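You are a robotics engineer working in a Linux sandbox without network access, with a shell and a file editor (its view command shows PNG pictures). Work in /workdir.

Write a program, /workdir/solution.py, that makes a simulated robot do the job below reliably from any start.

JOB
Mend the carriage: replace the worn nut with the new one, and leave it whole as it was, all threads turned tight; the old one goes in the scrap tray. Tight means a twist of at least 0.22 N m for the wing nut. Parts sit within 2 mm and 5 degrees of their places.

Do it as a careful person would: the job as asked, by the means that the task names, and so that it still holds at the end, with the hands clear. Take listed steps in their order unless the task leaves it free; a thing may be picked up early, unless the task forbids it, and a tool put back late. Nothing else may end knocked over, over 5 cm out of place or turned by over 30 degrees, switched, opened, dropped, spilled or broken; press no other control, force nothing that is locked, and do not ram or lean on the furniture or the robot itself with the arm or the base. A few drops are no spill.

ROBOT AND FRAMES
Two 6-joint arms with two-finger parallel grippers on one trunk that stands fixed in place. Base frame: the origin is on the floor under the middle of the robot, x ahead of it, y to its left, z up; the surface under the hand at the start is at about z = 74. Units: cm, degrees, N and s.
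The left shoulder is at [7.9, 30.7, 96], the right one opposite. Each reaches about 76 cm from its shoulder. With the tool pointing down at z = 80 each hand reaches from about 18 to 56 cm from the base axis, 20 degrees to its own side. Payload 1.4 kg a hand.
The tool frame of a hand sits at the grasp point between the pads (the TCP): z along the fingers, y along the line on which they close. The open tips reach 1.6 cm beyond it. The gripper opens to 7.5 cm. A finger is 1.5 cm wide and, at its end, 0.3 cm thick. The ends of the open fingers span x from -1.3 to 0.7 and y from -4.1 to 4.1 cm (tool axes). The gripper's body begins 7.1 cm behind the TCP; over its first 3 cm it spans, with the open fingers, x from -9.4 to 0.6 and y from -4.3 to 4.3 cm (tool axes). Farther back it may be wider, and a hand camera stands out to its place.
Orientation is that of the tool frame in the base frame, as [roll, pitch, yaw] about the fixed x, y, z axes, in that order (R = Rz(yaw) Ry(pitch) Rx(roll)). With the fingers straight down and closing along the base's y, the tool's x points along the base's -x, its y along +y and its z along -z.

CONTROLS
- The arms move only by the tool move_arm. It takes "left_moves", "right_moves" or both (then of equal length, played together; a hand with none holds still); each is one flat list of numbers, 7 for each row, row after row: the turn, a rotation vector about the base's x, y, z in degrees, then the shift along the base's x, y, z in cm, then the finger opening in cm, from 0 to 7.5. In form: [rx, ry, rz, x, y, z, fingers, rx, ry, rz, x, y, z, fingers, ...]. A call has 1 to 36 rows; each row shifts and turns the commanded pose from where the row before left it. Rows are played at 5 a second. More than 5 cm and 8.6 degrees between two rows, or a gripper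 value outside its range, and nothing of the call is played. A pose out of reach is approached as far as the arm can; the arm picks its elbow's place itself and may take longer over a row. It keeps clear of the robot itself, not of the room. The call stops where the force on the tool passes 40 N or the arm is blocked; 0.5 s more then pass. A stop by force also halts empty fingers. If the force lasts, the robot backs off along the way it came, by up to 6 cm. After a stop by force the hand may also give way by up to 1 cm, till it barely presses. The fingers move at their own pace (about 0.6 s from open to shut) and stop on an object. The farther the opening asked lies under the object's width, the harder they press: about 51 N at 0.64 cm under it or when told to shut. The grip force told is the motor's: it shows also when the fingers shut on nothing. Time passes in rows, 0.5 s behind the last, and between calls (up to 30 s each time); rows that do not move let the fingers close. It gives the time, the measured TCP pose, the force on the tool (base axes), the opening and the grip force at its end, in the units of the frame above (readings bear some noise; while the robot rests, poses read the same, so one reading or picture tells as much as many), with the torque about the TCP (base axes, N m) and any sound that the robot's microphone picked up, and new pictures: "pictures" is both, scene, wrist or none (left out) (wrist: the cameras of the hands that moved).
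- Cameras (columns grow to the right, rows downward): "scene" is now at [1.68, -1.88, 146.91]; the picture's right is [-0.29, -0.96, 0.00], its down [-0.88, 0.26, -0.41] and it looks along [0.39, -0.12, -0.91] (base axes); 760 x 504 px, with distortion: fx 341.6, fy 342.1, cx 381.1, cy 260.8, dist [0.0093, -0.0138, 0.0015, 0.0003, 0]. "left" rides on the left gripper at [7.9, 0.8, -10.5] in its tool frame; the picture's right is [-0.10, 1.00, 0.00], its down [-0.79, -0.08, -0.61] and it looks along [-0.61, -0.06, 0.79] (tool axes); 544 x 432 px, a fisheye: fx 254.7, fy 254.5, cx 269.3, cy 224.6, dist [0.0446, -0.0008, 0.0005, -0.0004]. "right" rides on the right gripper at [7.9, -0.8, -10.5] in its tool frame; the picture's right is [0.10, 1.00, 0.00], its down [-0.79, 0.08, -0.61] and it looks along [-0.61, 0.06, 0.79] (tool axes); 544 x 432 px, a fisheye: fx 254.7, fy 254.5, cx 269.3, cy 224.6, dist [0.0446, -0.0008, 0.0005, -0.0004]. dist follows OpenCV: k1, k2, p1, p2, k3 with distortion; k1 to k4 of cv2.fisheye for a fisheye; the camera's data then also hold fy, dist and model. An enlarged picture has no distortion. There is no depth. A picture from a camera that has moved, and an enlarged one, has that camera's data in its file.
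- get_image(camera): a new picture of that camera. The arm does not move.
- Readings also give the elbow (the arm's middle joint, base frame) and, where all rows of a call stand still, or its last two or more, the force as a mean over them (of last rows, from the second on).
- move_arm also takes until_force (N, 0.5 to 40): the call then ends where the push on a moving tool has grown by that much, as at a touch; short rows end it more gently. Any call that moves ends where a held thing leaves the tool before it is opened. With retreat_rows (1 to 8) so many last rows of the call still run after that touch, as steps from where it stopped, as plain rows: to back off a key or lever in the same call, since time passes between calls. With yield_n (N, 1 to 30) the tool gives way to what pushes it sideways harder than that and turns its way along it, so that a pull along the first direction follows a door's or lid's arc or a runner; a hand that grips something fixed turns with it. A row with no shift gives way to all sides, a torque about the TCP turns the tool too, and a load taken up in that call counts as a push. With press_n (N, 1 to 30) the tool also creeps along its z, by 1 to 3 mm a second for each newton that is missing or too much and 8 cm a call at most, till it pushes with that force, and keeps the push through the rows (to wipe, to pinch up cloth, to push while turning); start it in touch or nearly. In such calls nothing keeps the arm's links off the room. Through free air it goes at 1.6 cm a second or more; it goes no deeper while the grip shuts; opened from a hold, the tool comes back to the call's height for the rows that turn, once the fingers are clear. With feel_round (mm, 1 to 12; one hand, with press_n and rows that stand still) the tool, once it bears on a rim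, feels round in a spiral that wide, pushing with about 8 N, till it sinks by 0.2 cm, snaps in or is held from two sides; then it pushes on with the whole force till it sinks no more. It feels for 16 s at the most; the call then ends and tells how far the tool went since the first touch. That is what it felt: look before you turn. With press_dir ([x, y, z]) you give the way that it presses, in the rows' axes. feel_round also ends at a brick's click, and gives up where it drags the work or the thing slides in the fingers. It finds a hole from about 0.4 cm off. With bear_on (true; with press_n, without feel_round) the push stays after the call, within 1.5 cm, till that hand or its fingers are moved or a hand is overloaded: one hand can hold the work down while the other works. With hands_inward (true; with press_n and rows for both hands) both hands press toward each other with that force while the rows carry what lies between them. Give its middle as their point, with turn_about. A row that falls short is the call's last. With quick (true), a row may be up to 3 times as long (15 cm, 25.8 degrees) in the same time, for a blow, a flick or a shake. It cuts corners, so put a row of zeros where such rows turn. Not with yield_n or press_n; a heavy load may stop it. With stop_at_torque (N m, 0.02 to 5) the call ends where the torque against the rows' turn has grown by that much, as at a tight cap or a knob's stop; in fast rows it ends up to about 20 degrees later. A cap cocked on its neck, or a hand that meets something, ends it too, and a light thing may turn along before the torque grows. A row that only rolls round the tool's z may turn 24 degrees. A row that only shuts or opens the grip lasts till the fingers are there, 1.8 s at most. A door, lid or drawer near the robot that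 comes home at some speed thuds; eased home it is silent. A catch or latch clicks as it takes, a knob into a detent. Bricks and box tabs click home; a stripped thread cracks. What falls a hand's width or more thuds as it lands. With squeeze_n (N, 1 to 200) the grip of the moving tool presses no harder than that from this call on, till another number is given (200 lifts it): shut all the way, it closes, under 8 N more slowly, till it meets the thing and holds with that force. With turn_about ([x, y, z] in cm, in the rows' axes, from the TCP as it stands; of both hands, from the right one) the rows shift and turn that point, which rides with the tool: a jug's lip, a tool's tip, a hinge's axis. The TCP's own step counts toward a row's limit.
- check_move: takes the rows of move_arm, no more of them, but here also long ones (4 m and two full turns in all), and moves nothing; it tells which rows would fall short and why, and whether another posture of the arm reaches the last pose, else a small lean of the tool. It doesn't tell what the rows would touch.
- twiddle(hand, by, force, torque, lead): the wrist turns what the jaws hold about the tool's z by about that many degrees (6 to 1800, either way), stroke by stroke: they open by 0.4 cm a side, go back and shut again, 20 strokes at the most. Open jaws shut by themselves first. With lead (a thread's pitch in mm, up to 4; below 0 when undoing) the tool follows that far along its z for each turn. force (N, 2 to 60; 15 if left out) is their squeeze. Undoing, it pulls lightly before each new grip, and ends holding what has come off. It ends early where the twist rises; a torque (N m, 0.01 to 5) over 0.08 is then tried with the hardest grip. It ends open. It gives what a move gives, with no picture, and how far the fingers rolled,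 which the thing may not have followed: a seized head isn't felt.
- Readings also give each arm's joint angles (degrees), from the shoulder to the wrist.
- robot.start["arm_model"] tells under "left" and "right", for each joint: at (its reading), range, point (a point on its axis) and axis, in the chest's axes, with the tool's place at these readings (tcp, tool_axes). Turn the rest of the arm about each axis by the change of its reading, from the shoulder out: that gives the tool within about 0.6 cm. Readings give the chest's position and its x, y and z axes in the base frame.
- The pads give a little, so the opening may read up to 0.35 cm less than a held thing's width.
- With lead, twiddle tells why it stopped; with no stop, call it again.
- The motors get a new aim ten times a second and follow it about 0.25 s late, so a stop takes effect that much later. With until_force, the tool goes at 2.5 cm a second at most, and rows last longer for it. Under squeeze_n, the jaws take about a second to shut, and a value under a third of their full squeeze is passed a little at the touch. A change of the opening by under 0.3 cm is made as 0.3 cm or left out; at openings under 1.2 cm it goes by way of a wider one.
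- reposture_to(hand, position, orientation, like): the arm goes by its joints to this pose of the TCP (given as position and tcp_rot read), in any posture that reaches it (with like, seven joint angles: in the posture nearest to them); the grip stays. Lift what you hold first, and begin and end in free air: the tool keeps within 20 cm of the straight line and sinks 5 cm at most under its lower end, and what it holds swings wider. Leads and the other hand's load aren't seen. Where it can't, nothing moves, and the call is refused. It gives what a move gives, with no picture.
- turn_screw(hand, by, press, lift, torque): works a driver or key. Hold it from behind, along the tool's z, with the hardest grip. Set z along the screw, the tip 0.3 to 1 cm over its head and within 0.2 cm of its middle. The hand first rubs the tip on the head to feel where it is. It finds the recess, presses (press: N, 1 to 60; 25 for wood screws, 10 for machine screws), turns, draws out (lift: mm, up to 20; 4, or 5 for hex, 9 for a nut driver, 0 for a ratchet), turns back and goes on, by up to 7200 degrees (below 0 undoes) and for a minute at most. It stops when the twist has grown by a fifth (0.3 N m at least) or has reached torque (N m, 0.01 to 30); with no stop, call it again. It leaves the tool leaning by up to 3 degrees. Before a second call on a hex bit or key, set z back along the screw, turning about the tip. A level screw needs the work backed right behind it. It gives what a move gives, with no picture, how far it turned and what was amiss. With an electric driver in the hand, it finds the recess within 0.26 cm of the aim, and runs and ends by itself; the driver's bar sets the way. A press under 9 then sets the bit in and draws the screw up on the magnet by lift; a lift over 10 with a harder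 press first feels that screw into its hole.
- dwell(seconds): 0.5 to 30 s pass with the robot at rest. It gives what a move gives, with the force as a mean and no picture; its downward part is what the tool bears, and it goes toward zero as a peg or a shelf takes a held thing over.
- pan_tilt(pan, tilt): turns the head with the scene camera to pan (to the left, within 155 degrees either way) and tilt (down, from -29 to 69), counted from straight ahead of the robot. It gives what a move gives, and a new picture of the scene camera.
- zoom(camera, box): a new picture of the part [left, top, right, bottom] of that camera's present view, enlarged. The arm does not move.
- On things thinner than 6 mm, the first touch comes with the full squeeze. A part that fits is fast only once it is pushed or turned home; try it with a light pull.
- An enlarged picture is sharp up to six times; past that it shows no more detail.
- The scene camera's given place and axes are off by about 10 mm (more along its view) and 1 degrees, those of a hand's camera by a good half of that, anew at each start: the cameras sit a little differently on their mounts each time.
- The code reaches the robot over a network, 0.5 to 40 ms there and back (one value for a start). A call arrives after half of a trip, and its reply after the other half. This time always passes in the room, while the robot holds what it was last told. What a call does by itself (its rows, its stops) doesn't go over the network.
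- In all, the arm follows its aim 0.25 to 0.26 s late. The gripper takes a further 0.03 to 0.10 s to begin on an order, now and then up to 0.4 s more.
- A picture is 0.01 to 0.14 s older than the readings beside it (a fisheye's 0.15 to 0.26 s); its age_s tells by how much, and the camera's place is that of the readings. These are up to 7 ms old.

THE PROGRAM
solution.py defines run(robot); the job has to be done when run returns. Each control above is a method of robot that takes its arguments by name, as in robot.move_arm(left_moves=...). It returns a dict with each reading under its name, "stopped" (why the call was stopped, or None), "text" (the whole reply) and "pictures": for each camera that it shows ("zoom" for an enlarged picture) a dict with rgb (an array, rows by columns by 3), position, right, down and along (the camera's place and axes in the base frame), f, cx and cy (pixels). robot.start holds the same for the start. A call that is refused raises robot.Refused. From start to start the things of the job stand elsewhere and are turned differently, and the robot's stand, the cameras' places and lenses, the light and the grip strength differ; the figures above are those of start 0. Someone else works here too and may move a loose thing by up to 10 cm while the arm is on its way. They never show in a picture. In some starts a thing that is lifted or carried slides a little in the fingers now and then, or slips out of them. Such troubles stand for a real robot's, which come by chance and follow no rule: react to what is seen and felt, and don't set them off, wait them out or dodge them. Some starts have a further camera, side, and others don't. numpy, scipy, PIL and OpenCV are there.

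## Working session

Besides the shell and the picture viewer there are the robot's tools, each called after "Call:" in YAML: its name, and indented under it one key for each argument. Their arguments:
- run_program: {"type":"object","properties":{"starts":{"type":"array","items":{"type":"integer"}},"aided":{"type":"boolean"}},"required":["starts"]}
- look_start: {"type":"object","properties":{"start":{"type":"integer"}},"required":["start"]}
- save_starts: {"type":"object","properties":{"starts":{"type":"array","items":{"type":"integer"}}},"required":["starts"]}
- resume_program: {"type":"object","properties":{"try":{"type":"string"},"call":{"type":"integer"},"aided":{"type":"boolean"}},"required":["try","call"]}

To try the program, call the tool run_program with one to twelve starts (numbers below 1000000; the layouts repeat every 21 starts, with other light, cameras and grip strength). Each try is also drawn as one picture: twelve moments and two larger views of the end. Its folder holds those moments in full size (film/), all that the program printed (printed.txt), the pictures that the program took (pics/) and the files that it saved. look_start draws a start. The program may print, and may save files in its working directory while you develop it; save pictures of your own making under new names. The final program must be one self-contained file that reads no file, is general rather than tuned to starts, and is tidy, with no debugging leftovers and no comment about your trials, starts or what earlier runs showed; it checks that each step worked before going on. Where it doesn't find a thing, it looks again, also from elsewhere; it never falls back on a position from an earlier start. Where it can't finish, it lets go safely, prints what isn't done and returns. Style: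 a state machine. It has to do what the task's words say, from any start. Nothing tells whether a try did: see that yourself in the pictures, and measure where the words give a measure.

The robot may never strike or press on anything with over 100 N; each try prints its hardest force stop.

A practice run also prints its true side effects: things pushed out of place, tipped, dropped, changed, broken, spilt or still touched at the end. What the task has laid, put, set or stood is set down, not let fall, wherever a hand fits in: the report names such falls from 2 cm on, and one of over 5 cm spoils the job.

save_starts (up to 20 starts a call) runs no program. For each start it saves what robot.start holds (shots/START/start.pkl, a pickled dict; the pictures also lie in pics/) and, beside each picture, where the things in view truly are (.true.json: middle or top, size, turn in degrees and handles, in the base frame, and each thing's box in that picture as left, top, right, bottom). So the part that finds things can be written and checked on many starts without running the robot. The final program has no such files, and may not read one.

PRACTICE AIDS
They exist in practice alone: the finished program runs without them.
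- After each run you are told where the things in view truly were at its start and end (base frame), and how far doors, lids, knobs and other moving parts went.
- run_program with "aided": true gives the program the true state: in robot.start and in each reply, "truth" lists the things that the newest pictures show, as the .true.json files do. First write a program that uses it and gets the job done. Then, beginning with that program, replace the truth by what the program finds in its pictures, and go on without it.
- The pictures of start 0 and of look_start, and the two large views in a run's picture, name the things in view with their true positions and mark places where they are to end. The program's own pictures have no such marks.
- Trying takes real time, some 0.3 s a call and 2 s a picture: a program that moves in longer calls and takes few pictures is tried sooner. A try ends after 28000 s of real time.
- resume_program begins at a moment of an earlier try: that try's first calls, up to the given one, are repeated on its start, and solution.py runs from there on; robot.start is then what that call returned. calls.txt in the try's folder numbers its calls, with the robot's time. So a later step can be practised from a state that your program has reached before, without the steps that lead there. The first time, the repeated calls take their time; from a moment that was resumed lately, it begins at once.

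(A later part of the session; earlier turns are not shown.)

View /workdir/runs/054_start330/film.png

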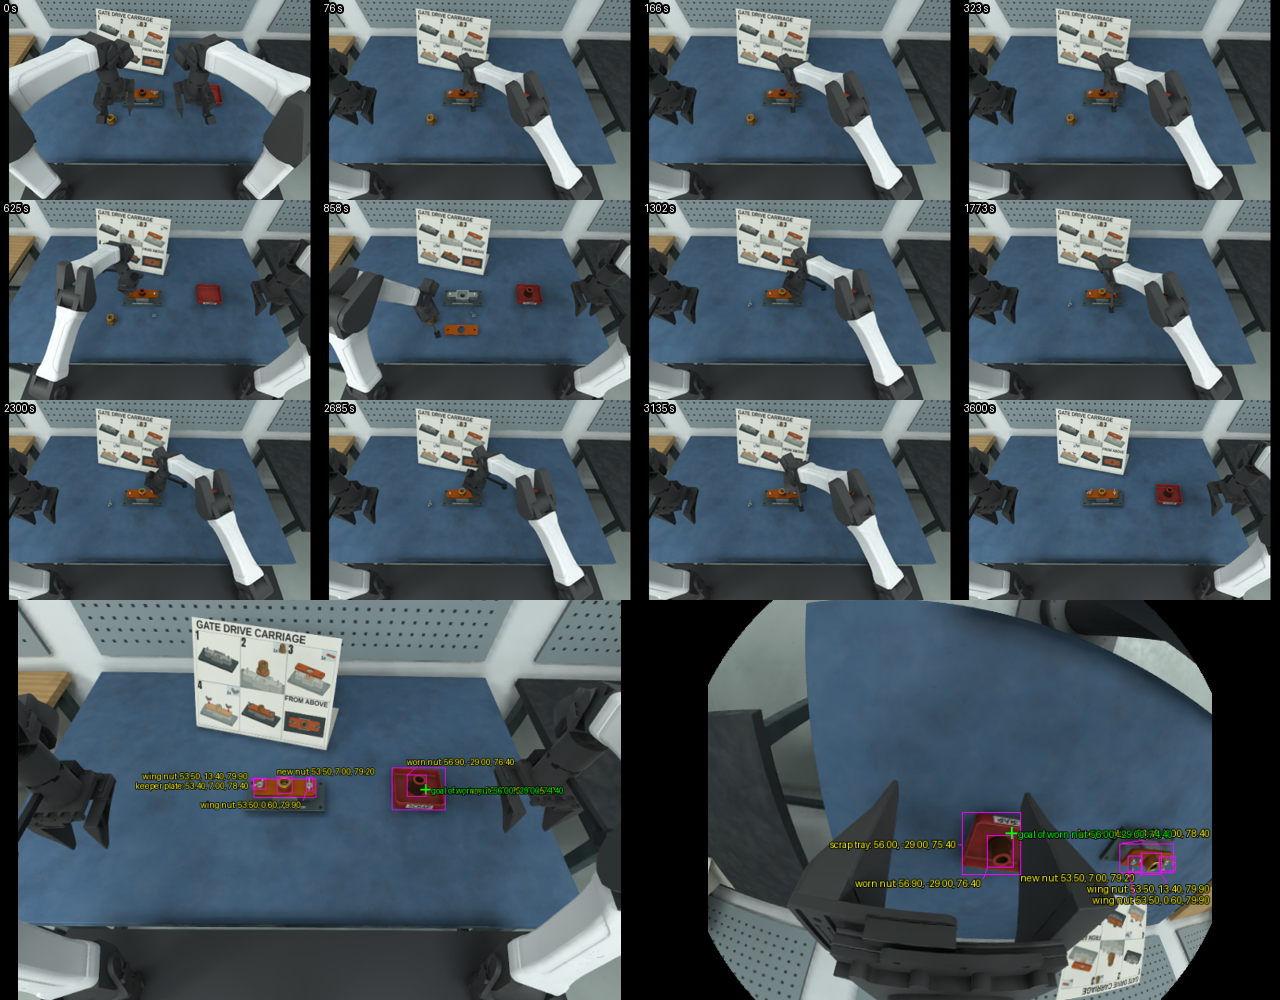

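```bash
cd /workdir/dev; sed -n '193,540p' ../runs/054_start330/detail.txt | cut -c1-210 | sed 's/\[(\[/(/; s/ lag .* t / t /' | head -230
```

```text
STATE put_on_wing_nuts call 692 t 1018.1 cpu 42
WINDOW right 30 -15.0 82.5
  [698] r keeper plate 105 1.00 [-0.02  0.    4.  ] h-0.0 t0.3  (53.4, 7.0, 78.4], -90.0, 0)]
  [699] r wing nut 160 0.89 [-0.   -6.39  5.52] h130.3 t0.4  (53.5, 0.6, 80.6], 40.0, 0)]
  [702] r wing nut 155 0.92 [ 0.   -6.39  5.53] h130.1 t0.8  (53.5, 0.6, 80.6], 40.0, 0)]
    grip yaw 37 hub w 1.59 h 0.731 t 1032.8
    twists -15 1.59 11
  [711] r wing nut 170 0.89 [ 0.01 -6.41  5.52] h79.6 t0.6  (53.5, 0.6, 80.6], -11.0, 0)]
    grip yaw 77 tips w 3.72 h 0.722 t 1043.8
    twists -15 3.72 7
  [718] r wing nut 150 0.87 [ 0.01 -6.4   5.49] h169.2 t0.9  (53.5, 0.6, 80.6], -101.0, 0)]
    grip yaw 76 hub w 1.59 h 0.693 t 1058.2
    twists -15 1.59 3
  [726] r wing nut 163 0.86 [ 0.02 -6.42  5.47] h79.4 t0.6  (53.5, 0.6, 80.6], 169.0, 0)]
    grip yaw 76 tips w 3.74 h 0.670 t 1075.1
    twists -15 3.74 11
  [736] r wing nut 146 0.90 [ 0.02 -6.4   5.43] h168.5 t0.8  (53.5, 0.6, 80.5], 79.0, 0)]
    grip yaw 76 hub w 1.6 h 0.631 t 1089.8
    twists -15 1.6 9
  [744] r wing nut 168 0.88 [ 0.01 -6.41  5.41] h79.6 t0.6  (53.5, 0.6, 80.5], -11.0, 0)]
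    grip yaw 77 tips w 3.74 h 0.606 t 1102.4
    twists -15 3.74 10
  [751] r wing nut 145 0.89 [ 0.03 -6.4   5.37] h168.5 t0.8  (53.5, 0.6, 80.5], -101.0, 0)]
    grip yaw 76 hub w 1.59 h 0.571 t 1116.6
    twists -15 1.59 6
  [759] r wing nut 168 0.88 [ 0.02 -6.42  5.34] h80.1 t0.7  (53.5, 0.6, 80.4], 170.0, 0)]
    grip yaw 77 tips w 3.74 h 0.542 t 1129.0
    twists -15 3.74 12
  [766] r wing nut 157 0.93 [ 0.02 -6.41  5.31] h169.9 t0.8  (53.5, 0.6, 80.4], 80.0, 0)]
    grip yaw 77 hub w 1.59 h 0.513 t 1142.2
    twists -15 1.59 7
  [773] r wing nut 175 0.92 [ 0.02 -6.42  5.29] h79.5 t0.6  (53.5, 0.6, 80.4], -10.0, 0)]
    grip yaw 77 tips w 3.72 h 0.490 t 1154.6
    twists -15 3.72 9
  [780] r wing nut 151 0.93 [ 0.03 -6.41  5.25] h168.3 t0.7  (53.5, 0.6, 80.3], -102.0, 0)]
    grip yaw 75 hub w 1.6 h 0.453 t 1169.0
    twists -15 1.6 6
  [788] r wing nut 180 0.95 [ 0.03 -6.42  5.22] h78.5 t0.7  (53.5, 0.6, 80.3], 169.0, 0)]
    grip yaw 76 tips w 3.74 h 0.423 t 1182.4
    twists -15 3.74 5
  [796] r wing nut 156 0.95 [ 0.03 -6.41  5.19] h168.8 t0.9  (53.5, 0.6, 80.3], 79.0, 0)]
    grip yaw 76 hub w 1.59 h 0.394 t 1197.0
    twists -15 1.59 7
  [804] r wing nut 173 0.91 [ 0.02 -6.41  5.16] h79.6 t0.6  (53.5, 0.6, 80.2], -11.0, 0)]
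    grip yaw 77 tips w 3.74 h 0.363 t 1210.8
    twists -15 3.74 9
  [812] r wing nut 146 0.90 [ 0.02 -6.4   5.13] h168.5 t0.8  (53.5, 0.6, 80.2], -102.0, 0)]
    grip yaw 76 hub w 1.6 h 0.326 t 1224.2
    twists -15 1.59 10
  [819] r wing nut 170 0.89 [ 0.03 -6.41  5.1 ] h79.0 t0.6  (53.5, 0.6, 80.2], 169.0, 0)]
    grip yaw 76 tips w 3.74 h 0.301 t 1236.8
    twists -15 3.74 5
  [826] r wing nut 150 0.90 [ 0.03 -6.4   5.07] h168.5 t0.8  (53.5, 0.6, 80.1], 79.0, 0)]
    grip yaw 76 hub w 1.6 h 0.265 t 1250.0
    twists -15 1.59 6
  [833] r wing nut 166 0.87 [ 0.03 -6.41  5.04] h79.4 t0.7  (53.5, 0.6, 80.1], -11.0, 0)]
    grip yaw 76 tips w 3.74 h 0.241 t 1262.1
    twists -15 3.74 6
  [840] r wing nut 163 0.94 [ 0.03 -6.4   5.  ] h169.0 t1.0  (53.5, 0.6, 80.1], -101.0, 0)]
    grip yaw 76 hub w 1.6 h 0.204 t 1275.5
    twists -15 1.59 6
  [847] r wing nut 167 0.88 [ 0.03 -6.42  4.97] h79.1 t0.7  (53.5, 0.6, 80.1], 169.0, 0)]
    grip yaw 76 tips w 3.7 h 0.171 t 1288.0
    twists -15 3.7 12
  [854] r wing nut 154 0.93 [ 0.04 -6.4   4.94] h168.9 t1.0  (53.5, 0.6, 80.0], 79.0, 0)]
    grip yaw 76 hub w 1.57 h 0.139 t 1304.0
    twists -15 1.57 7
  [864] r wing nut 179 0.94 [ 0.03 -6.42  4.91] h78.7 t0.8  (53.5, 0.6, 80.0], -11.0, 0)]
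    grip yaw 76 tips w 3.7 h 0.112 t 1316.5
    twists -15 3.7 5
  [871] r wing nut 162 0.95 [ 0.02 -6.39  4.87] h168.9 t0.8  (53.5, 0.6, 80.0], -101.0, 0)]
    grip yaw 76 hub w 1.57 h 0.070 t 1328.5
    twists -15 1.57 3
  [878] r wing nut 172 0.91 [ 0.03 -6.42  4.85] h78.5 t1.1  (53.5, 0.6, 79.9], 169.0, 0)]
    grip yaw 76 tips w 3.7 h 0.052 t 1343.4
    twists -15 3.7 10 13 3 6 13 2
  [892] r wing nut 158 0.95 [ 0.04 -6.4   4.81] h168.4 t0.9  (53.5, 0.6, 79.9], 78.0, 0)]
    grip yaw 75 hub w 1.57 h 0.012 t 1360.2
    twists -15 1.56 -1 8 -4 7 5 9 6 19 14 22 17 24 19 16 30 23 42 47 33
  [917] r wing nut 163 0.85 [ 0.03 -6.41  4.8 ] h101.4 t0.8  (53.5, 0.6, 79.9], 12.0, 0)]
  [920] r wing nut 133 0.84 [ 0.   -6.37  4.79] h101.6 t0.4  (53.5, 0.6, 79.9], 12.0, 0)]
    grip yaw 9 hub w 1.57 h -0.012 t 1389.2
    twists -15 1.54 4 18 19 14 28 31 32
  [934] r wing nut 168 0.88 [ 0.04 -6.42  4.8 ] h100.6 t0.9  (53.5, 0.6, 79.9], 11.0, 0)]
  [937] r wing nut 138 0.87 [-0.   -6.37  4.8 ] h100.6 t0.6  (53.5, 0.6, 79.9], 11.0, 0)]
    grip yaw 8 hub w 1.57 h -0.003 t 1406.2
    twists -15 1.54 0 25 14 20 31 27
  [948] r wing nut 160 0.84 [ 0.04 -6.42  4.81] h99.8 t1.0  (53.5, 0.6, 79.9], 10.0, 0)]
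  [951] r wing nut 136 0.85 [ 0.   -6.37  4.79] h100.2 t0.4  (53.5, 0.6, 79.9], 10.0, 0)]
    grip yaw 7 hub w 1.57 h -0.009 t 1423.4
    twists -15 1.54 0 26 14 15 25 45
  [962] r wing nut 161 0.84 [ 0.04 -6.42  4.81] h99.6 t0.9  (53.5, 0.6, 79.9], 10.0, 0)]
  [965] r wing nut 134 0.86 [-0.   -6.38  4.8 ] h99.9 t0.6  (53.5, 0.6, 79.9], 10.0, 0)]
    grip yaw 7 hub w 1.57 h -0.005 t 1440.1
    twists -15 1.54 -1 22 13 19 23 37
  [976] r wing nut 166 0.86 [ 0.04 -6.42  4.8 ] h99.0 t0.9  (53.5, 0.6, 79.9], 9.0, 0)]
  [979] r wing nut 135 0.86 [ 0.   -6.37  4.78] h99.2 t0.4  (53.5, 0.6, 79.9], 9.0, 0)]
    grip yaw 6 hub w 1.57 h -0.016 t 1456.1
    twists -15 1.54 -2 17 16 20 28 28
  [990] r wing nut 167 0.87 [ 0.03 -6.42  4.8 ] h98.8 t0.9  (53.5, 0.6, 79.9], 9.0, 0)]
  [993] r wing nut 135 0.87 [ 0.   -6.38  4.79] h98.9 t0.4  (53.5, 0.6, 79.9], 9.0, 0)]
    grip yaw 6 hub w 1.57 h -0.014 t 1473.0
    twists -15 1.54 -5 16 15 22 28 25
  [1004] r wing nut 155 0.81 [ 0.04 -6.42  4.8 ] h98.5 t1.0  (53.5, 0.6, 79.9], 9.0, 0)]
  [1007] r wing nut 138 0.88 [ 0.   -6.37  4.79] h98.7 t0.4  (53.5, 0.6, 79.9], 9.0, 0)]
    grip yaw 6 hub w 1.57 h -0.008 t 1489.4
    twists -15 1.54 2 13 9 19 33
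  [1017] r wing nut 168 0.87 [ 0.03 -6.41  4.81] h97.7 t0.9  (53.5, 0.6, 79.9], 8.0, 0)]
  [1020] r carriage 82 0.99 off [ 0.95 -1.41 -0.25  0.79  0.44  0.32]
  [1020] r wing nut 131 0.86 [ 0.   -6.38  4.78] h97.6 t0.6  (53.5, 0.6, 79.9], 8.0, 0)]
    grip yaw 5 hub w 1.57 h -0.020 t 1509.4
    twists -15 1.54 2 19 18 20 30 34
  [1034] r wing nut 172 0.89 [ 0.03 -6.41  4.8 ] h97.2 t0.9  (53.5, 0.6, 79.9], 8.0, 0)]
  [1037] r wing nut 142 0.90 [-0.   -6.37  4.8 ] h97.3 t0.8  (53.5, 0.6, 79.9], 8.0, 0)]
    grip yaw 4 hub w 1.57 h 0.002 t 1527.1
    twists -15 1.54 3 20 17 17 23 22
  [1049] r wing nut 169 0.88 [ 0.03 -6.42  4.8 ] h97.4 t0.8  (53.5, 0.6, 79.9], 7.0, 0)]
  [1052] r wing nut 135 0.86 [ 0.01 -6.38  4.79] h97.1 t0.4  (53.5, 0.6, 79.9], 7.0, 0)]
    grip yaw 4 hub w 1.57 h -0.013 t 1547.3
    twists -15 1.54 1 18 8 20 26
  [1065] r wing nut 169 0.88 [ 0.04 -6.42  4.8 ] h96.5 t0.8  (53.5, 0.6, 79.9], 7.0, 0)]
  [1068] r wing nut 138 0.85 [ 0.   -6.37  4.79] h97.3 t0.4  (53.5, 0.6, 79.9], 7.0, 0)]
    grip yaw 4 hub w 1.57 h -0.009 t 1563.2
    twists -15 1.54 -1 16 8 18 22
  [1078] r wing nut 165 0.86 [ 0.04 -6.41  4.8 ] h96.1 t0.9  (53.5, 0.6, 79.9], 7.0, 0)]
  [1081] r wing nut 128 0.81 [-0.   -6.38  4.78] h96.8 t0.4  (53.5, 0.6, 79.9], 7.0, 0)]
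    grip yaw 4 hub w 1.57 h -0.020 t 1581.9
    twists -15 1.54 4 20 18 23 25
  [1093] r wing nut 168 0.87 [ 0.04 -6.41  4.8 ] h96.2 t0.9  (53.5, 0.6, 79.9], 7.0, 0)]
  [1096] r wing nut 136 0.84 [ 0.   -6.37  4.79] h96.7 t0.5  (53.5, 0.6, 79.9], 7.0, 0)]
    grip yaw 4 hub w 1.57 h -0.008 t 1600.1
    twists -15 1.54 1 27 20 14 24
  [1108] r wing nut 171 0.89 [ 0.04 -6.41  4.81] h96.1 t0.9  (53.5, 0.6, 79.9], 7.0, 0)]
  [1111] r wing nut 138 0.86 [ 0.   -6.38  4.79] h96.6 t0.4  (53.5, 0.6, 79.9], 7.0, 0)]
    grip yaw 4 hub w 1.57 h -0.010 t 1616.1
    twists -15 1.54 -3 19 19 15 22
  [1121] r wing nut 167 0.87 [ 0.04 -6.41  4.8 ] h96.0 t0.9  (53.5, 0.6, 79.9], 7.0, 0)]
  [1124] r wing nut 133 0.84 [-0.   -6.38  4.79] h96.5 t0.6  (53.5, 0.6, 79.9], 7.0, 0)]
    grip yaw 4 hub w 1.57 h -0.015 t 1635.4
    twists -15 1.54 -6 22 18 19 25
  [1137] r wing nut 169 0.87 [ 0.04 -6.42  4.8 ] h95.5 t0.9  (53.5, 0.6, 79.9], 7.0, 0)]
  [1140] r wing nut 137 0.85 [-0.   -6.37  4.79] h97.0 t0.5  (53.5, 0.6, 79.9], 7.0, 0)]
    grip yaw 4 hub w 1.57 h -0.007 t 1651.3
    twists -15 1.54 2 9 18 22 22
  [1150] r wing nut 162 0.84 [ 0.04 -6.42  4.8 ] h95.3 t0.8  (53.5, 0.6, 79.9], 6.0, 0)]
  [1153] r wing nut 135 0.84 [-0.   -6.37  4.8 ] h96.2 t0.8  (53.5, 0.6, 79.9], 7.0, 0)]
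    grip yaw 3 hub w 1.57 h -0.002 t 1668.7
    twists -15 1.54 -3 17 17 17 29
  [1164] r wing nut 164 0.85 [ 0.05 -6.41  4.8 ] h96.0 t0.9  (53.5, 0.6, 79.9], 6.0, 0)]
  [1167] r wing nut 130 0.85 [ 0.   -6.38  4.78] h96.0 t0.4  (53.5, 0.6, 79.9], 6.0, 0)]
    grip yaw 3 hub w 1.57 h -0.021 t 1686.9
    twists -15 1.54 -3 21 18 24 22
  [1179] r wing nut 171 0.88 [ 0.04 -6.41  4.8 ] h95.9 t0.9  (53.5, 0.6, 79.9], 6.0, 0)]
  [1182] r wing nut 133 0.84 [ 0.   -6.38  4.79] h96.0 t0.3  (53.5, 0.6, 79.9], 6.0, 0)]
    grip yaw 3 hub w 1.57 h -0.010 t 1704.3
    twists -15 1.54 0 16 11 25 24
  [1193] r wing nut 169 0.88 [ 0.04 -6.42  4.81] h95.3 t0.9  (53.5, 0.6, 79.9], 6.0, 0)]
  [1196] r wing nut 135 0.84 [-0.   -6.37  4.8 ] h96.1 t0.7  (53.5, 0.6, 79.9], 6.0, 0)]
    grip yaw 3 hub w 1.57 h 0.001 t 1719.8
    twists -15 1.54 3 20 14 20 22
  [1206] r wing nut 167 0.87 [ 0.04 -6.41  4.8 ] h95.0 t0.7  (53.5, 0.6, 79.9], 6.0, 0)]
  [1209] r wing nut 138 0.87 [-0.   -6.37  4.8 ] h95.9 t0.7  (53.5, 0.6, 79.9], 6.0, 0)]
    grip yaw 3 hub w 1.57 h -0.000 t 1735.5
    twists -15 1.54 -2 19 15 28 24
  [1219] r wing nut 161 0.84 [ 0.04 -6.41  4.81] h95.4 t0.8  (53.5, 0.6, 79.9], 6.0, 0)]
  [1222] r carriage 81 0.99 off [ 0.56 -0.78 -0.19  0.47  0.15  0.15]
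  [1222] r wing nut 139 0.89 [-0.   -6.38  4.79] h95.7 t0.5  (53.5, 0.6, 79.9], 6.0, 0)]
    grip yaw 3 hub w 1.57 h -0.014 t 1755.0
    twists -15 1.54 -2 26 12 22
  [1234] r wing nut 174 0.90 [ 0.04 -6.41  4.8 ] h94.5 t0.9  (53.5, 0.6, 79.9], 6.0, 0)]
  [1237] r wing nut 134 0.83 [-0.   -6.37  4.8 ] h96.2 t0.6  (53.5, 0.6, 79.9], 6.0, 0)]
    grip yaw 3 hub w 1.57 h -0.003 t 1769.8
    twists -15 1.54 -3 25 21 18 22
  [1247] r wing nut 162 0.84 [ 0.04 -6.42  4.81] h95.0 t0.9  (53.5, 0.6, 79.9], 6.0, 0)]
  [1250] r wing nut 132 0.85 [ 0.   -6.38  4.79] h95.6 t0.7  (53.5, 0.6, 79.9], 6.0, 0)]
    grip yaw 3 hub w 1.57 h -0.009 t 1789.7
    twists -15 1.54 -5 27 16 20 26
  [1263] r wing nut 174 0.90 [ 0.04 -6.41  4.8 ] h95.0 t0.8  (53.5, 0.6, 79.9], 6.0, 0)]
  [1266] r wing nut 135 0.84 [ 0.   -6.37  4.8 ] h95.5 t0.6  (53.5, 0.6, 79.9], 6.0, 0)]
    grip yaw 3 hub w 1.57 h -0.003 t 1805.2
    twists -15 1.54 -8 28 14 20 20
  [1276] r wing nut 165 0.85 [ 0.04 -6.42  4.81] h94.9 t1.0  (53.5, 0.6, 79.9], 6.0, 0)]
  [1279] r wing nut 131 0.84 [ 0.   -6.38  4.78] h95.4 t0.5  (53.5, 0.6, 79.9], 6.0, 0)]
    grip yaw 2 hub w 1.57 h -0.015 t 1825.2
    twists -15 1.54 -3 16 13 17 26
  [1292] r wing nut 166 0.86 [ 0.04 -6.41  4.8 ] h95.5 t1.0  (53.5, 0.6, 79.9], 6.0, 0)]
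  [1295] r wing nut 138 0.88 [ 0.   -6.38  4.79] h95.4 t0.3  (53.5, 0.6, 79.9], 6.0, 0)]
    grip yaw 2 hub w 1.57 h -0.014 t 1840.9
    twists -15 1.54 3 14 25 22 31
  [1305] r wing nut 168 0.88 [ 0.04 -6.41  4.8 ] h95.0 t0.8  (53.5, 0.6, 79.9], 6.0, 0)]
  [1308] r wing nut 135 0.84 [-0.   -6.37  4.8 ] h95.8 t0.6  (53.5, 0.6, 79.9], 6.0, 0)]
    grip yaw 3 hub w 1.57 h -0.004 t 1856.3
    twists -15 1.54 0 16 24 20 24
  [1318] r wing nut 160 0.82 [ 0.04 -6.42  4.81] h94.7 t1.0  (53.5, 0.6, 79.9], 6.0, 0)]
  [1321] r wing nut 130 0.85 [ 0.   -6.37  4.78] h95.2 t0.3  (53.5, 0.6, 79.9], 6.0, 0)]
    grip yaw 2 hub w 1.57 h -0.018 t 1874.6
    twists -15 1.54 1 22 20 17 21
  [1333] r wing nut 165 0.85 [ 0.04 -6.41  4.8 ] h95.0 t0.9  (53.5, 0.6, 79.9], 6.0, 0)]
  [1336] r wing nut 138 0.88 [ 0.   -6.37  4.8 ] h95.3 t0.5  (53.5, 0.6, 79.9], 6.0, 0)]
    grip yaw 2 hub w 1.57 h -0.002 t 1890.4
    twists -15 1.54 2 20 9 19
  [1345] r wing nut 168 0.87 [ 0.04 -6.41  4.8 ] h94.6 t0.9  (53.5, 0.6, 79.9], 5.0, 0)]
  [1348] r wing nut 127 0.83 [-0.   -6.38  4.79] h95.0 t0.6  (53.5, 0.6, 79.9], 5.0, 0)]
    grip yaw 2 hub w 1.57 h -0.013 t 1909.1
    twists -15 1.54 3 22 18 21 26
  [1361] r wing nut 168 0.87 [ 0.04 -6.41  4.8 ] h94.6 t0.8  (53.5, 0.6, 79.9], 5.0, 0)]
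  [1364] r wing nut 137 0.87 [ 0.   -6.37  4.79] h95.0 t0.4  (53.5, 0.6, 79.9], 5.0, 0)]
    grip yaw 2 hub w 1.57 h -0.010 t 1925.0
    twists -15 1.54 -4 21 13 20 24
  [1374] r wing nut 162 0.84 [ 0.04 -6.41  4.81] h94.6 t1.0  (53.5, 0.6, 79.9], 5.0, 0)]
  [1377] r wing nut 139 0.89 [ 0.   -6.37  4.79] h94.9 t0.3  (53.5, 0.6, 79.9], 5.0, 0)]
    grip yaw 2 hub w 1.57 h -0.013 t 1940.6
    twists -15 1.54 1 17 13 16 21
  [1387] r wing nut 167 0.86 [ 0.05 -6.41  4.8 ] h93.6 t0.9  (53.5, 0.6, 79.9], 5.0, 0)]
  [1390] r wing nut 131 0.86 [-0.   -6.38  4.79] h94.9 t0.7  (53.5, 0.6, 79.9], 5.0, 0)]
    grip yaw 2 hub w 1.57 h -0.011 t 1959.2
    twists -15 1.54 4 14 8 16
  [1401] r wing nut 165 0.85 [ 0.04 -6.41  4.81] h93.9 t0.8  (53.5, 0.6, 79.9], 5.0, 0)]
  [1404] r wing nut 141 0.90 [-0.   -6.37  4.8 ] h95.1 t0.4  (53.5, 0.6, 79.9], 5.0, 0)]
    grip yaw 2 hub w 1.57 h -0.002 t 1974.5
    twists -15 1.54 3 24 18 14 18
  [1414] r wing nut 163 0.84 [ 0.04 -6.41  4.81] h93.6 t1.0  (53.5, 0.6, 79.9], 5.0, 0)]
  [1417] r wing nut 140 0.86 [ 0.   -6.37  4.79] h94.7 t0.6  (53.5, 0.6, 79.9], 5.0, 0)]
    grip yaw 2 hub w 1.57 h -0.008 t 1991.5
    twists -15 1.54 5 16 13 23 21
  [1428] r wing nut 164 0.84 [ 0.04 -6.41  4.8 ] h94.3 t0.8  (53.5, 0.6, 79.9], 5.0, 0)]
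  [1431] r wing nut 143 0.89 [ 0.   -6.37  4.8 ] h94.7 t0.4  (53.5, 0.6, 79.9], 5.0, 0)]
    grip yaw 2 hub w 1.57 h -0.003 t 2008.3
    twists -15 1.54 6 20 13 19 25
  [1442] r wing nut 164 0.85 [ 0.04 -6.41  4.81] h93.5 t1.0  (53.5, 0.6, 79.9], 5.0, 0)]
```

```bash
cd /workdir/dev; sed -n '500,560p;700,740p' ../runs/054_start330/detail.txt | cut -c1-170 | sed 's/\[(\[/(/; s/ lag .* t / t /' ; cat lib.py; cat t21.py
```

```text
  [1671] r carriage 83 0.84 off [-0.34  0.79 -0.26 -0.23  0.1   0.2 ]
  [1671] r wing nut 178 0.90 [ 0.04 -6.46  5.08] h172.9 t0.7  (53.5, 0.6, 80.3], -97.0, 0)]
    grip yaw -10 tips w 3.74 h 0.279 t 2368.6
  [1680] r carriage 84 0.85 off [-0.27  0.66 -0.25 -0.19  0.06  0.2 ]
  [1680] r wing nut 136 0.87 [ 0.03 -6.45  5.11] h84.9 t0.5  (53.5, 0.6, 80.4], -5.0, 0)]
    grip yaw -8 hub w 1.59 h 0.314 t 2382.6
  [1687] r wing nut 178 0.90 [ 0.05 -6.46  5.14] h174.5 t0.8  (53.5, 0.6, 80.4], 84.0, 0)]
    grip yaw -8 tips w 3.74 h 0.343 t 2396.6
  [1695] r carriage 82 0.83 off [-0.28  0.71 -0.2  -0.19  0.09  0.19]
  [1695] r wing nut 136 0.89 [ 0.03 -6.45  5.18] h84.8 t0.6  (53.5, 0.6, 80.4], 175.0, 0)]
    grip yaw -8 hub w 1.59 h 0.379 t 2410.1
  [1702] r carriage 88 0.88 off [-0.33  0.73 -0.23 -0.2   0.07  0.2 ]
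  [1702] r wing nut 175 0.89 [ 0.05 -6.46  5.2 ] h-4.5 t0.7  (53.5, 0.6, 80.5], -96.0, 0)]
    grip yaw -7 tips w 3.74 h 0.399 t 2423.3
  [1709] r carriage 81 0.81 off [-0.27  0.73 -0.18 -0.17  0.07  0.14]
  [1709] r wing nut 132 0.90 [ 0.03 -6.45  5.24] h84.0 t0.5  (53.5, 0.6, 80.5], -6.0, 0)]
    grip yaw -9 hub w 1.59 h 0.443 t 2438.0
  [1717] r carriage 86 0.86 off [-0.29  0.73 -0.2  -0.18  0.09  0.18]
  [1717] r wing nut 168 0.85 [ 0.02 -6.45  5.28] h173.5 t0.7  (53.5, 0.6, 80.5], 84.0, 0)]
    grip yaw -9 tips w 3.7 h 0.478 t 2455.3
  [1727] r carriage 81 0.83 off [-0.29  0.73 -0.26 -0.18  0.07  0.14]
  [1727] r wing nut 140 0.90 [ 0.03 -6.45  5.3 ] h86.3 t0.6  (53.5, 0.6, 80.6], 176.0, 0)]
    grip yaw -7 hub w 1.59 h 0.503 t 2469.2
  [1734] r carriage 85 0.84 off [-0.27  0.69 -0.18 -0.2   0.09  0.18]
  [1734] r wing nut 179 0.91 [ 0.04 -6.44  5.33] h-5.6 t0.7  (53.5, 0.6, 80.6], -96.0, 0)]
    grip yaw -9 tips w 3.74 h 0.526 t 2483.2
  [1742] r carriage 82 0.83 off [-0.22  0.63 -0.1  -0.18  0.08  0.16]
  [1742] r wing nut 138 0.88 [ 0.04 -6.46  5.35] h85.1 t0.5  (53.5, 0.6, 80.6], -5.0, 0)]
    grip yaw -8 hub w 1.6 h 0.554 t 2497.0
    [1746] tug 1.52 F [1.8, 0.9, -0.9]
  [1749] r wing nut 79 0.72 [-0.56 -6.65  7.12] h174.7 t1.3 held, slid [ 1.19  1.19 -0.71  0.01 -0.02  0.24] (52.9, 0.5, 82.3], 85.0, 1)]
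put_on_wing_nuts: a wing nut did not run down its stud
  TB put_on_wing_nuts < run
  at call 1749
  [1750] r wing nut 83 0.74 [-0.55 -6.61  7.11] h174.7 t0.8 held, slid [-0.43  0.21  0.01 -0.   -0.04 -0.01] (52.9, 0.5, 82.3], 85.0, 1)]
  [1754] r wing nut 85 0.77 [-10.97  -5.84   1.38] h136.9 t0.4 held, slid [-0.13 -0.04 -0.02  0.    0.02  0.01] (42.4, 0.9, 76.5], 47.0, 1)]
  [1754] INSERT wing nut [ 0.38 -0.01  0.4   0.1   0.06  1.38] lag [-0.52 -0.54 -0.04] F [2.1, 1.3, -1.0] (42.4, 0.9, 76.5], 47.0, 1)]
  [1757] r wing nut 74 0.70 [-10.49  -5.42   0.58] h136.1 t2.1 held, slid [-1.16  0.98 -0.3   0.03 -0.48 -0.2 ] (42.5, 1.0, 75.9], 47.0, 0)]
  [1757] INSERT wing nut [-1.79  1.04 -0.39  0.04 -0.57  0.58] lag [-0.49 -0.49  0.42] F [0.4, -0.5, -0.3] (42.5, 1.0, 75.9], 47.0, 0)]
  [1762] r wing nut 80 0.73 [-10.95  -6.14  -0.13] h136.7 t0.2 held, slid [ 1.45 -1.05  0.17 -0.02  0.41  0.17] (42.3, 0.7, 75.1], 47.0, 1)]
  [1766] r wing nut 147 0.88 [-11.01  -6.14  -0.05] h136.8 t0.7  (42.3, 0.7, 75.1], 47.0, 0)]
STATE put_on_wing_nuts call 1766 t 2521.1 cpu 105
PLAN wing nut (4.98, 'right', 24, 44, '[53.31  0.41 79.5 ] h127.5 t0.0')
  [1769] r wing nut 160 0.92 [-11.12  -6.24   0.02] h136.7 t0.3  (42.3, 0.7, 75.1], 47.0, 0)]
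  [1772] r wing nut 147 0.89 [-11.12  -6.28  -0.06] h136.8 t0.5  (42.3, 0.7, 75.1], 47.0, 0)]
  [1783] r wing nut 108 0.89 [-11.19  -6.41   0.77] h136.6 t0.5 held, slid [-0.54 -0.05 -0.12  0.01 -0.05 -0.01] (42.2, 0.6, 75.9], 47.0, 0)]
  [1789] r carriage 116 0.81 off [-0.74  1.55 -0.27 -0.02 -0.26 -0.  ]
  [1790] r carriage 124 0.83 off [-0.7   1.36  0.02 -0.14 -0.1   0.05]
  [1791] r wing nut 92 0.75 [-0.2  -6.25  7.35] h131.2 t0.1 held, slid [-0.06 -0.19  0.66  0.   -0.01 -0.  ] (53.4, 0.8, 82.5], 41.0, 1)]
  [1791] INSERT wing nut [0.09 0.07 0.7  0.24 0.06 2.55] lag [-0.51 -0.3   0.66] F [-2.0, -1.6, -0.6] (53.4, 0.8, 82.5], 41.0, 1)]
  [1794] r carriage 124 0.82 off [-0.61  1.25 -0.   -0.11 -0.11  0.06]
  [1795] r wing nut 94 0.76 [ 0.02 -6.44  6.5 ] h130.8 t0.1 held, slid [0.08 0.03 0.07 0.   0.02 0.01] (53.6, 0.6, 81.6], 40.0, 1)]
  [1795] INSERT wing nut [ 0.04  0.04  0.34 -0.05  0.01  1.7 ] lag [-0.45 -0.35  0.55] F [-2.3, -2.0, 0.7] (53.6, 0.6, 81.6], 40.0, 1)]
  [1796] r carriage 125 0.83 off [-0.56  1.15  0.01 -0.12 -0.09  0.04]
  [1797] r wing nut 96 0.78 [ 0.02 -6.44  6.49] h130.8 t0.1 held, slid [ 0.03 -0.03 -0.    0.    0.    0.  ] (53.6, 0.6, 81.6], 40.0, 1)]
  [1797] INSERT wing nut [-0.05  0.05  0.34 -0.04  0.01  1.69] lag [-0.45 -0.35  0.55] F [-2.3, -2.0, 0.7] (53.6, 0.6, 81.6], 40.0, 1)]
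  [1807] r carriage 116 0.83 off [-0.53  0.96  0.   -0.11 -0.1  -0.02]
  [1808] r wing nut 103 0.85 [-0.08 -6.41  5.49] h129.9 t1.0 held, slid [-1.4   0.31 -0.6  -0.01  0.02  0.02] (53.5, 0.6, 80.6], 40.0, 0)]
  [1808] INSERT wing nut [-1.02  0.13 -0.57  0.04  0.07  0.69] lag [-0.74 -0.44  1.16] F [-3.8, -2.4, 1.2] (53.5, 0.6, 80.6], 40.0, 0)]
  [1812] r carriage 136 0.84 off [-0.54  1.03 -0.   -0.09 -0.06  0.09]
STATE put_on_wing_nuts call 1812 t 2565.9 cpu 109
  [2173] r wing nut 133 0.87 [-0.   -6.37  4.81] h98.4 t0.3  (53.5, 0.6, 79.9], 9.0, 0)]
    grip yaw 5 hub w 1.57 h 0.012 t 3121.3
    twists -15 1.54 -6 18 12 22 23
  [2185] r wing nut 165 0.85 [ 0.06 -6.4   4.83] h98.0 t1.2  (53.5, 0.6, 79.9], 8.0, 0)]
  [2188] r wing nut 135 0.87 [-0.01 -6.36  4.82] h98.3 t0.4  (53.5, 0.6, 79.9], 8.0, 0)]
    grip yaw 5 hub w 1.57 h 0.022 t 3137.7
    twists -15 1.54 4 12 26 31 41
  [2199] r wing nut 112 0.59 [ 0.01 -6.41  4.95] h110.3 t0.4  (53.5, 0.6, 79.9], 8.0, 0)]
  [2199] r wing nut 164 0.85 [ 0.09 -6.32  4.81] h96.0 t1.2  (53.5, 0.6, 79.9], 8.0, 0)]
  [2202] r carriage 97 0.93 off [ 0.45 -0.76 -0.39  0.48 -0.14 -0.11]
  [2202] r wing nut 136 0.88 [-0.03 -6.33  4.87] h97.8 t0.5  (53.5, 0.6, 79.9], 8.0, 0)]
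    grip yaw 5 hub w 1.57 h 0.067 t 3156.5
    twists -15 1.54 26
  [2211] r wing nut 154 0.81 [ 0.06 -6.39  4.83] h97.7 t1.2  (53.5, 0.6, 79.9], 8.0, 0)]
  [2214] r wing nut 138 0.91 [-0.   -6.35  4.82] h97.5 t0.4  (53.5, 0.6, 79.9], 8.0, 0)]
    grip yaw 5 hub w 1.57 h 0.020 t 3172.2
    twists -15 1.54 5 22 6 23 27
  [2225] r wing nut 112 0.59 [ 0.01 -6.4   4.94] h110.3 t0.6  (53.5, 0.6, 79.9], 8.0, 0)]
  [2225] r wing nut 164 0.85 [ 0.09 -6.33  4.81] h95.6 t1.3  (53.5, 0.6, 79.9], 8.0, 0)]
  [2228] r carriage 89 0.87 off [ 0.47 -0.66 -0.15  0.36 -0.03 -0.07]
  [2228] r wing nut 129 0.84 [-0.01 -6.36  4.83] h97.1 t0.5  (53.5, 0.6, 79.9], 8.0, 0)]
   regrip 2233 0.0 [-4.11 -2.85  0.13]
  [2236] r wing nut 114 0.77 [ 0.   -6.34  4.88] h98.0 t0.5  (53.5, 0.6, 79.9], 8.0, 0)]
put_on_wing_nuts: the right hand is held off its way
  TB settle < grip < do_up < put_on_wing_nuts < run
  at call 2236
STATE put_on_wing_nuts call 2238 t 3197.9 cpu 135
STATE put_on_wing_nuts call 2238 t 3197.9 cpu 135
WINDOW right 36 -15.0 97.5
  [2242] r carriage 152 0.96 off [ 0.69 -0.57 -0.04  0.29  0.21 -0.06]
  [2244] r keeper plate 98 0.99 [-0.04 -0.03  4.07] h-0.2 t0.5  (53.4, 7.0, 78.4], -90.0, 0)]
  [2245] r wing nut 150 0.89 [ 0.02 -6.4   4.82] h97.2 t0.5  (53.5, 0.6, 79.9], 8.0, 0)]
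  [2249] r wing nut 126 0.70 [-0.06 -6.4   4.79] h98.9 t1.0  (53.5, 0.6, 79.9], 8.0, 0)]
    grip yaw 96 tips w 3.7 h -0.005 t 3218.1
    twists 81 3.7 4 31 45 49
  [2260] r wing nut 136 0.71 [ 0.03 -6.39  4.84] h90.6 t1.5  (53.5, 0.6, 79.9], 1.0, 0)]
PLAN wing nut (3.01, 'left', 12, -9, '[53.97 13.19 79.5 ] h-105.0 t0.0')
  [2266] l carriage 60 1.00 off [-0.31 -0.38 -0.56  0.09 -0.31 -0.32]
  [2267] wing nut: nothing
  [2268] wing nut: nothing
put_on_wing_nuts: the wing nut is not where it was
import json,os,glob
for _f in ('p1_geom','p2_vision','p3_models','p4_arm','p5_bench','p6_job','p7_states','dbg'):
    exec(open(os.path.dirname(os.path.abspath(__file__))+'/'+_f+'.py').read())
def load(f):
    d=json.load(open(f.replace('.png','.json')));d['rgb']=np.array(Image.open(f).convert('RGB'))
    v=View(d);v.T=pose(d['position'],rot(rotvec(np.c_[d['right'],d['down'],d['along']])));return v
def plane(v,M,A,u,w,eu,ew,k=100,grid=.5):
    us=np.arange(eu[0],eu[1],1/k);ws=np.arange(ew[1],ew[0],-1/k)
    X=np.array(A)+us[None,:,None]*np.array(u)+ws[:,None,None]*np.array(w)
    im=np.clip(v.colours(v.project(carry(M,X))),0,255).astype(np.uint8)
    if grid:
        for i,x in enumerate(us):
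            if abs(wrap(x,grid))<.5/k: im[::4,i]=(0,255,0) if abs(x)>1e-3 else (255,255,0)
        for i,x in enumerate(ws):
            if abs(wrap(x,grid))<.5/k: im[i,::4]=(0,255,0) if abs(x)>1e-3 else (255,255,0)
    return im
def overlay(m,k=1):
    v,P,good=m.debug;im=cv2.resize(v.rgb.astype(np.uint8),None,fx=k,fy=k,interpolation=cv2.INTER_CUBIC)
    for u,g in zip(v.project(carry(m.M,P)),good): cv2.circle(im,tuple(((u+.5)*k-.5).round().astype(int)),1,(0,255,0) if g else (255,0,255),-1)
    return im
def sheet(ims,cols,name='/workdir/pics/m.png'):
    h=max(i.shape[0] for i in ims);w=max(i.shape[1] for i in ims);W=np.zeros((h*((len(ims)+cols-1)//cols),w*cols,3),np.uint8)
    for k,i in enumerate(ims): W[k//cols*h:k//cols*h+i.shape[0],k%cols*w:k%cols*w+i.shape[1]]=i
    Image.fromarray(W).save(name)
def getlog(run):
    d=glob.glob('/workdir/runs/'+run)[0]
    log=pickle.load(open(d+'/log.pkl','rb'))
    fs=sorted(f for f in glob.glob(d+'/pics/*.png') if not os.path.basename(f).startswith('000'));fs.sort(key=lambda f:int(os.path.basename(f).split('_')[0]))
    for k,p in log[0][2]['pictures'].items():
        f=f'{d}/pics/000_{k}.png'
        if os.path.exists(f): p['file']=f
    need=sum(len(r['pictures']) for n,kw,r in log[1:]);fs=fs[len(fs)-need:]
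    for n,kw,r in log[1:]:
        for k,p in sorted(r['pictures'].items()):
            f=fs.pop(0);assert f.endswith(k+'.png'),(f,k);p['file']=f
    return log
def pic(p): return dict(p,rgb=np.array(Image.open(p['file']).convert('RGB')))
class Fake:
    def __init__(s,log): s.start=dict(log[0][2],pictures={k:pic(p) for k,p in log[0][2]['pictures'].items()})
print=_print
exec(open('lib.py').read())
import sys
def restore(run,n):
    D=pickle.load(open(f'/workdir/runs/{run}/state_{n}.pkl','rb'))
    class R: start=D['start']
    job=Job(R);R.D=D;DR[0]=R
    global RESUME;RESUME=1
    dresume(job,None);DR[0]=None
    return job
if __name__=='__main__':
    h=restore(sys.argv[1],int(sys.argv[2]));b=h.bench
    for t in b.things: print(t.name,t.lost,t.pose is not None and dp(t.pose))
    for w in b.wings:
        for arm,lean in product(h.arms,(18,24,30)):
            c=h.costs(arm,w,b.seat(w),lean,hover=1.8);print(arm.side,lean,''.join('.' if x>=10 else str(int(x)) for x in c))
    im=np.dstack([b.white*255,b.free*160,np.clip(b.leaflet*9,0,255)]).astype(np.uint8)[::-1,::-1]
    Image.fromarray(cv2.resize(im,None,fx=2,fy=2,interpolation=0)).save('/workdir/pics/m.png')
```

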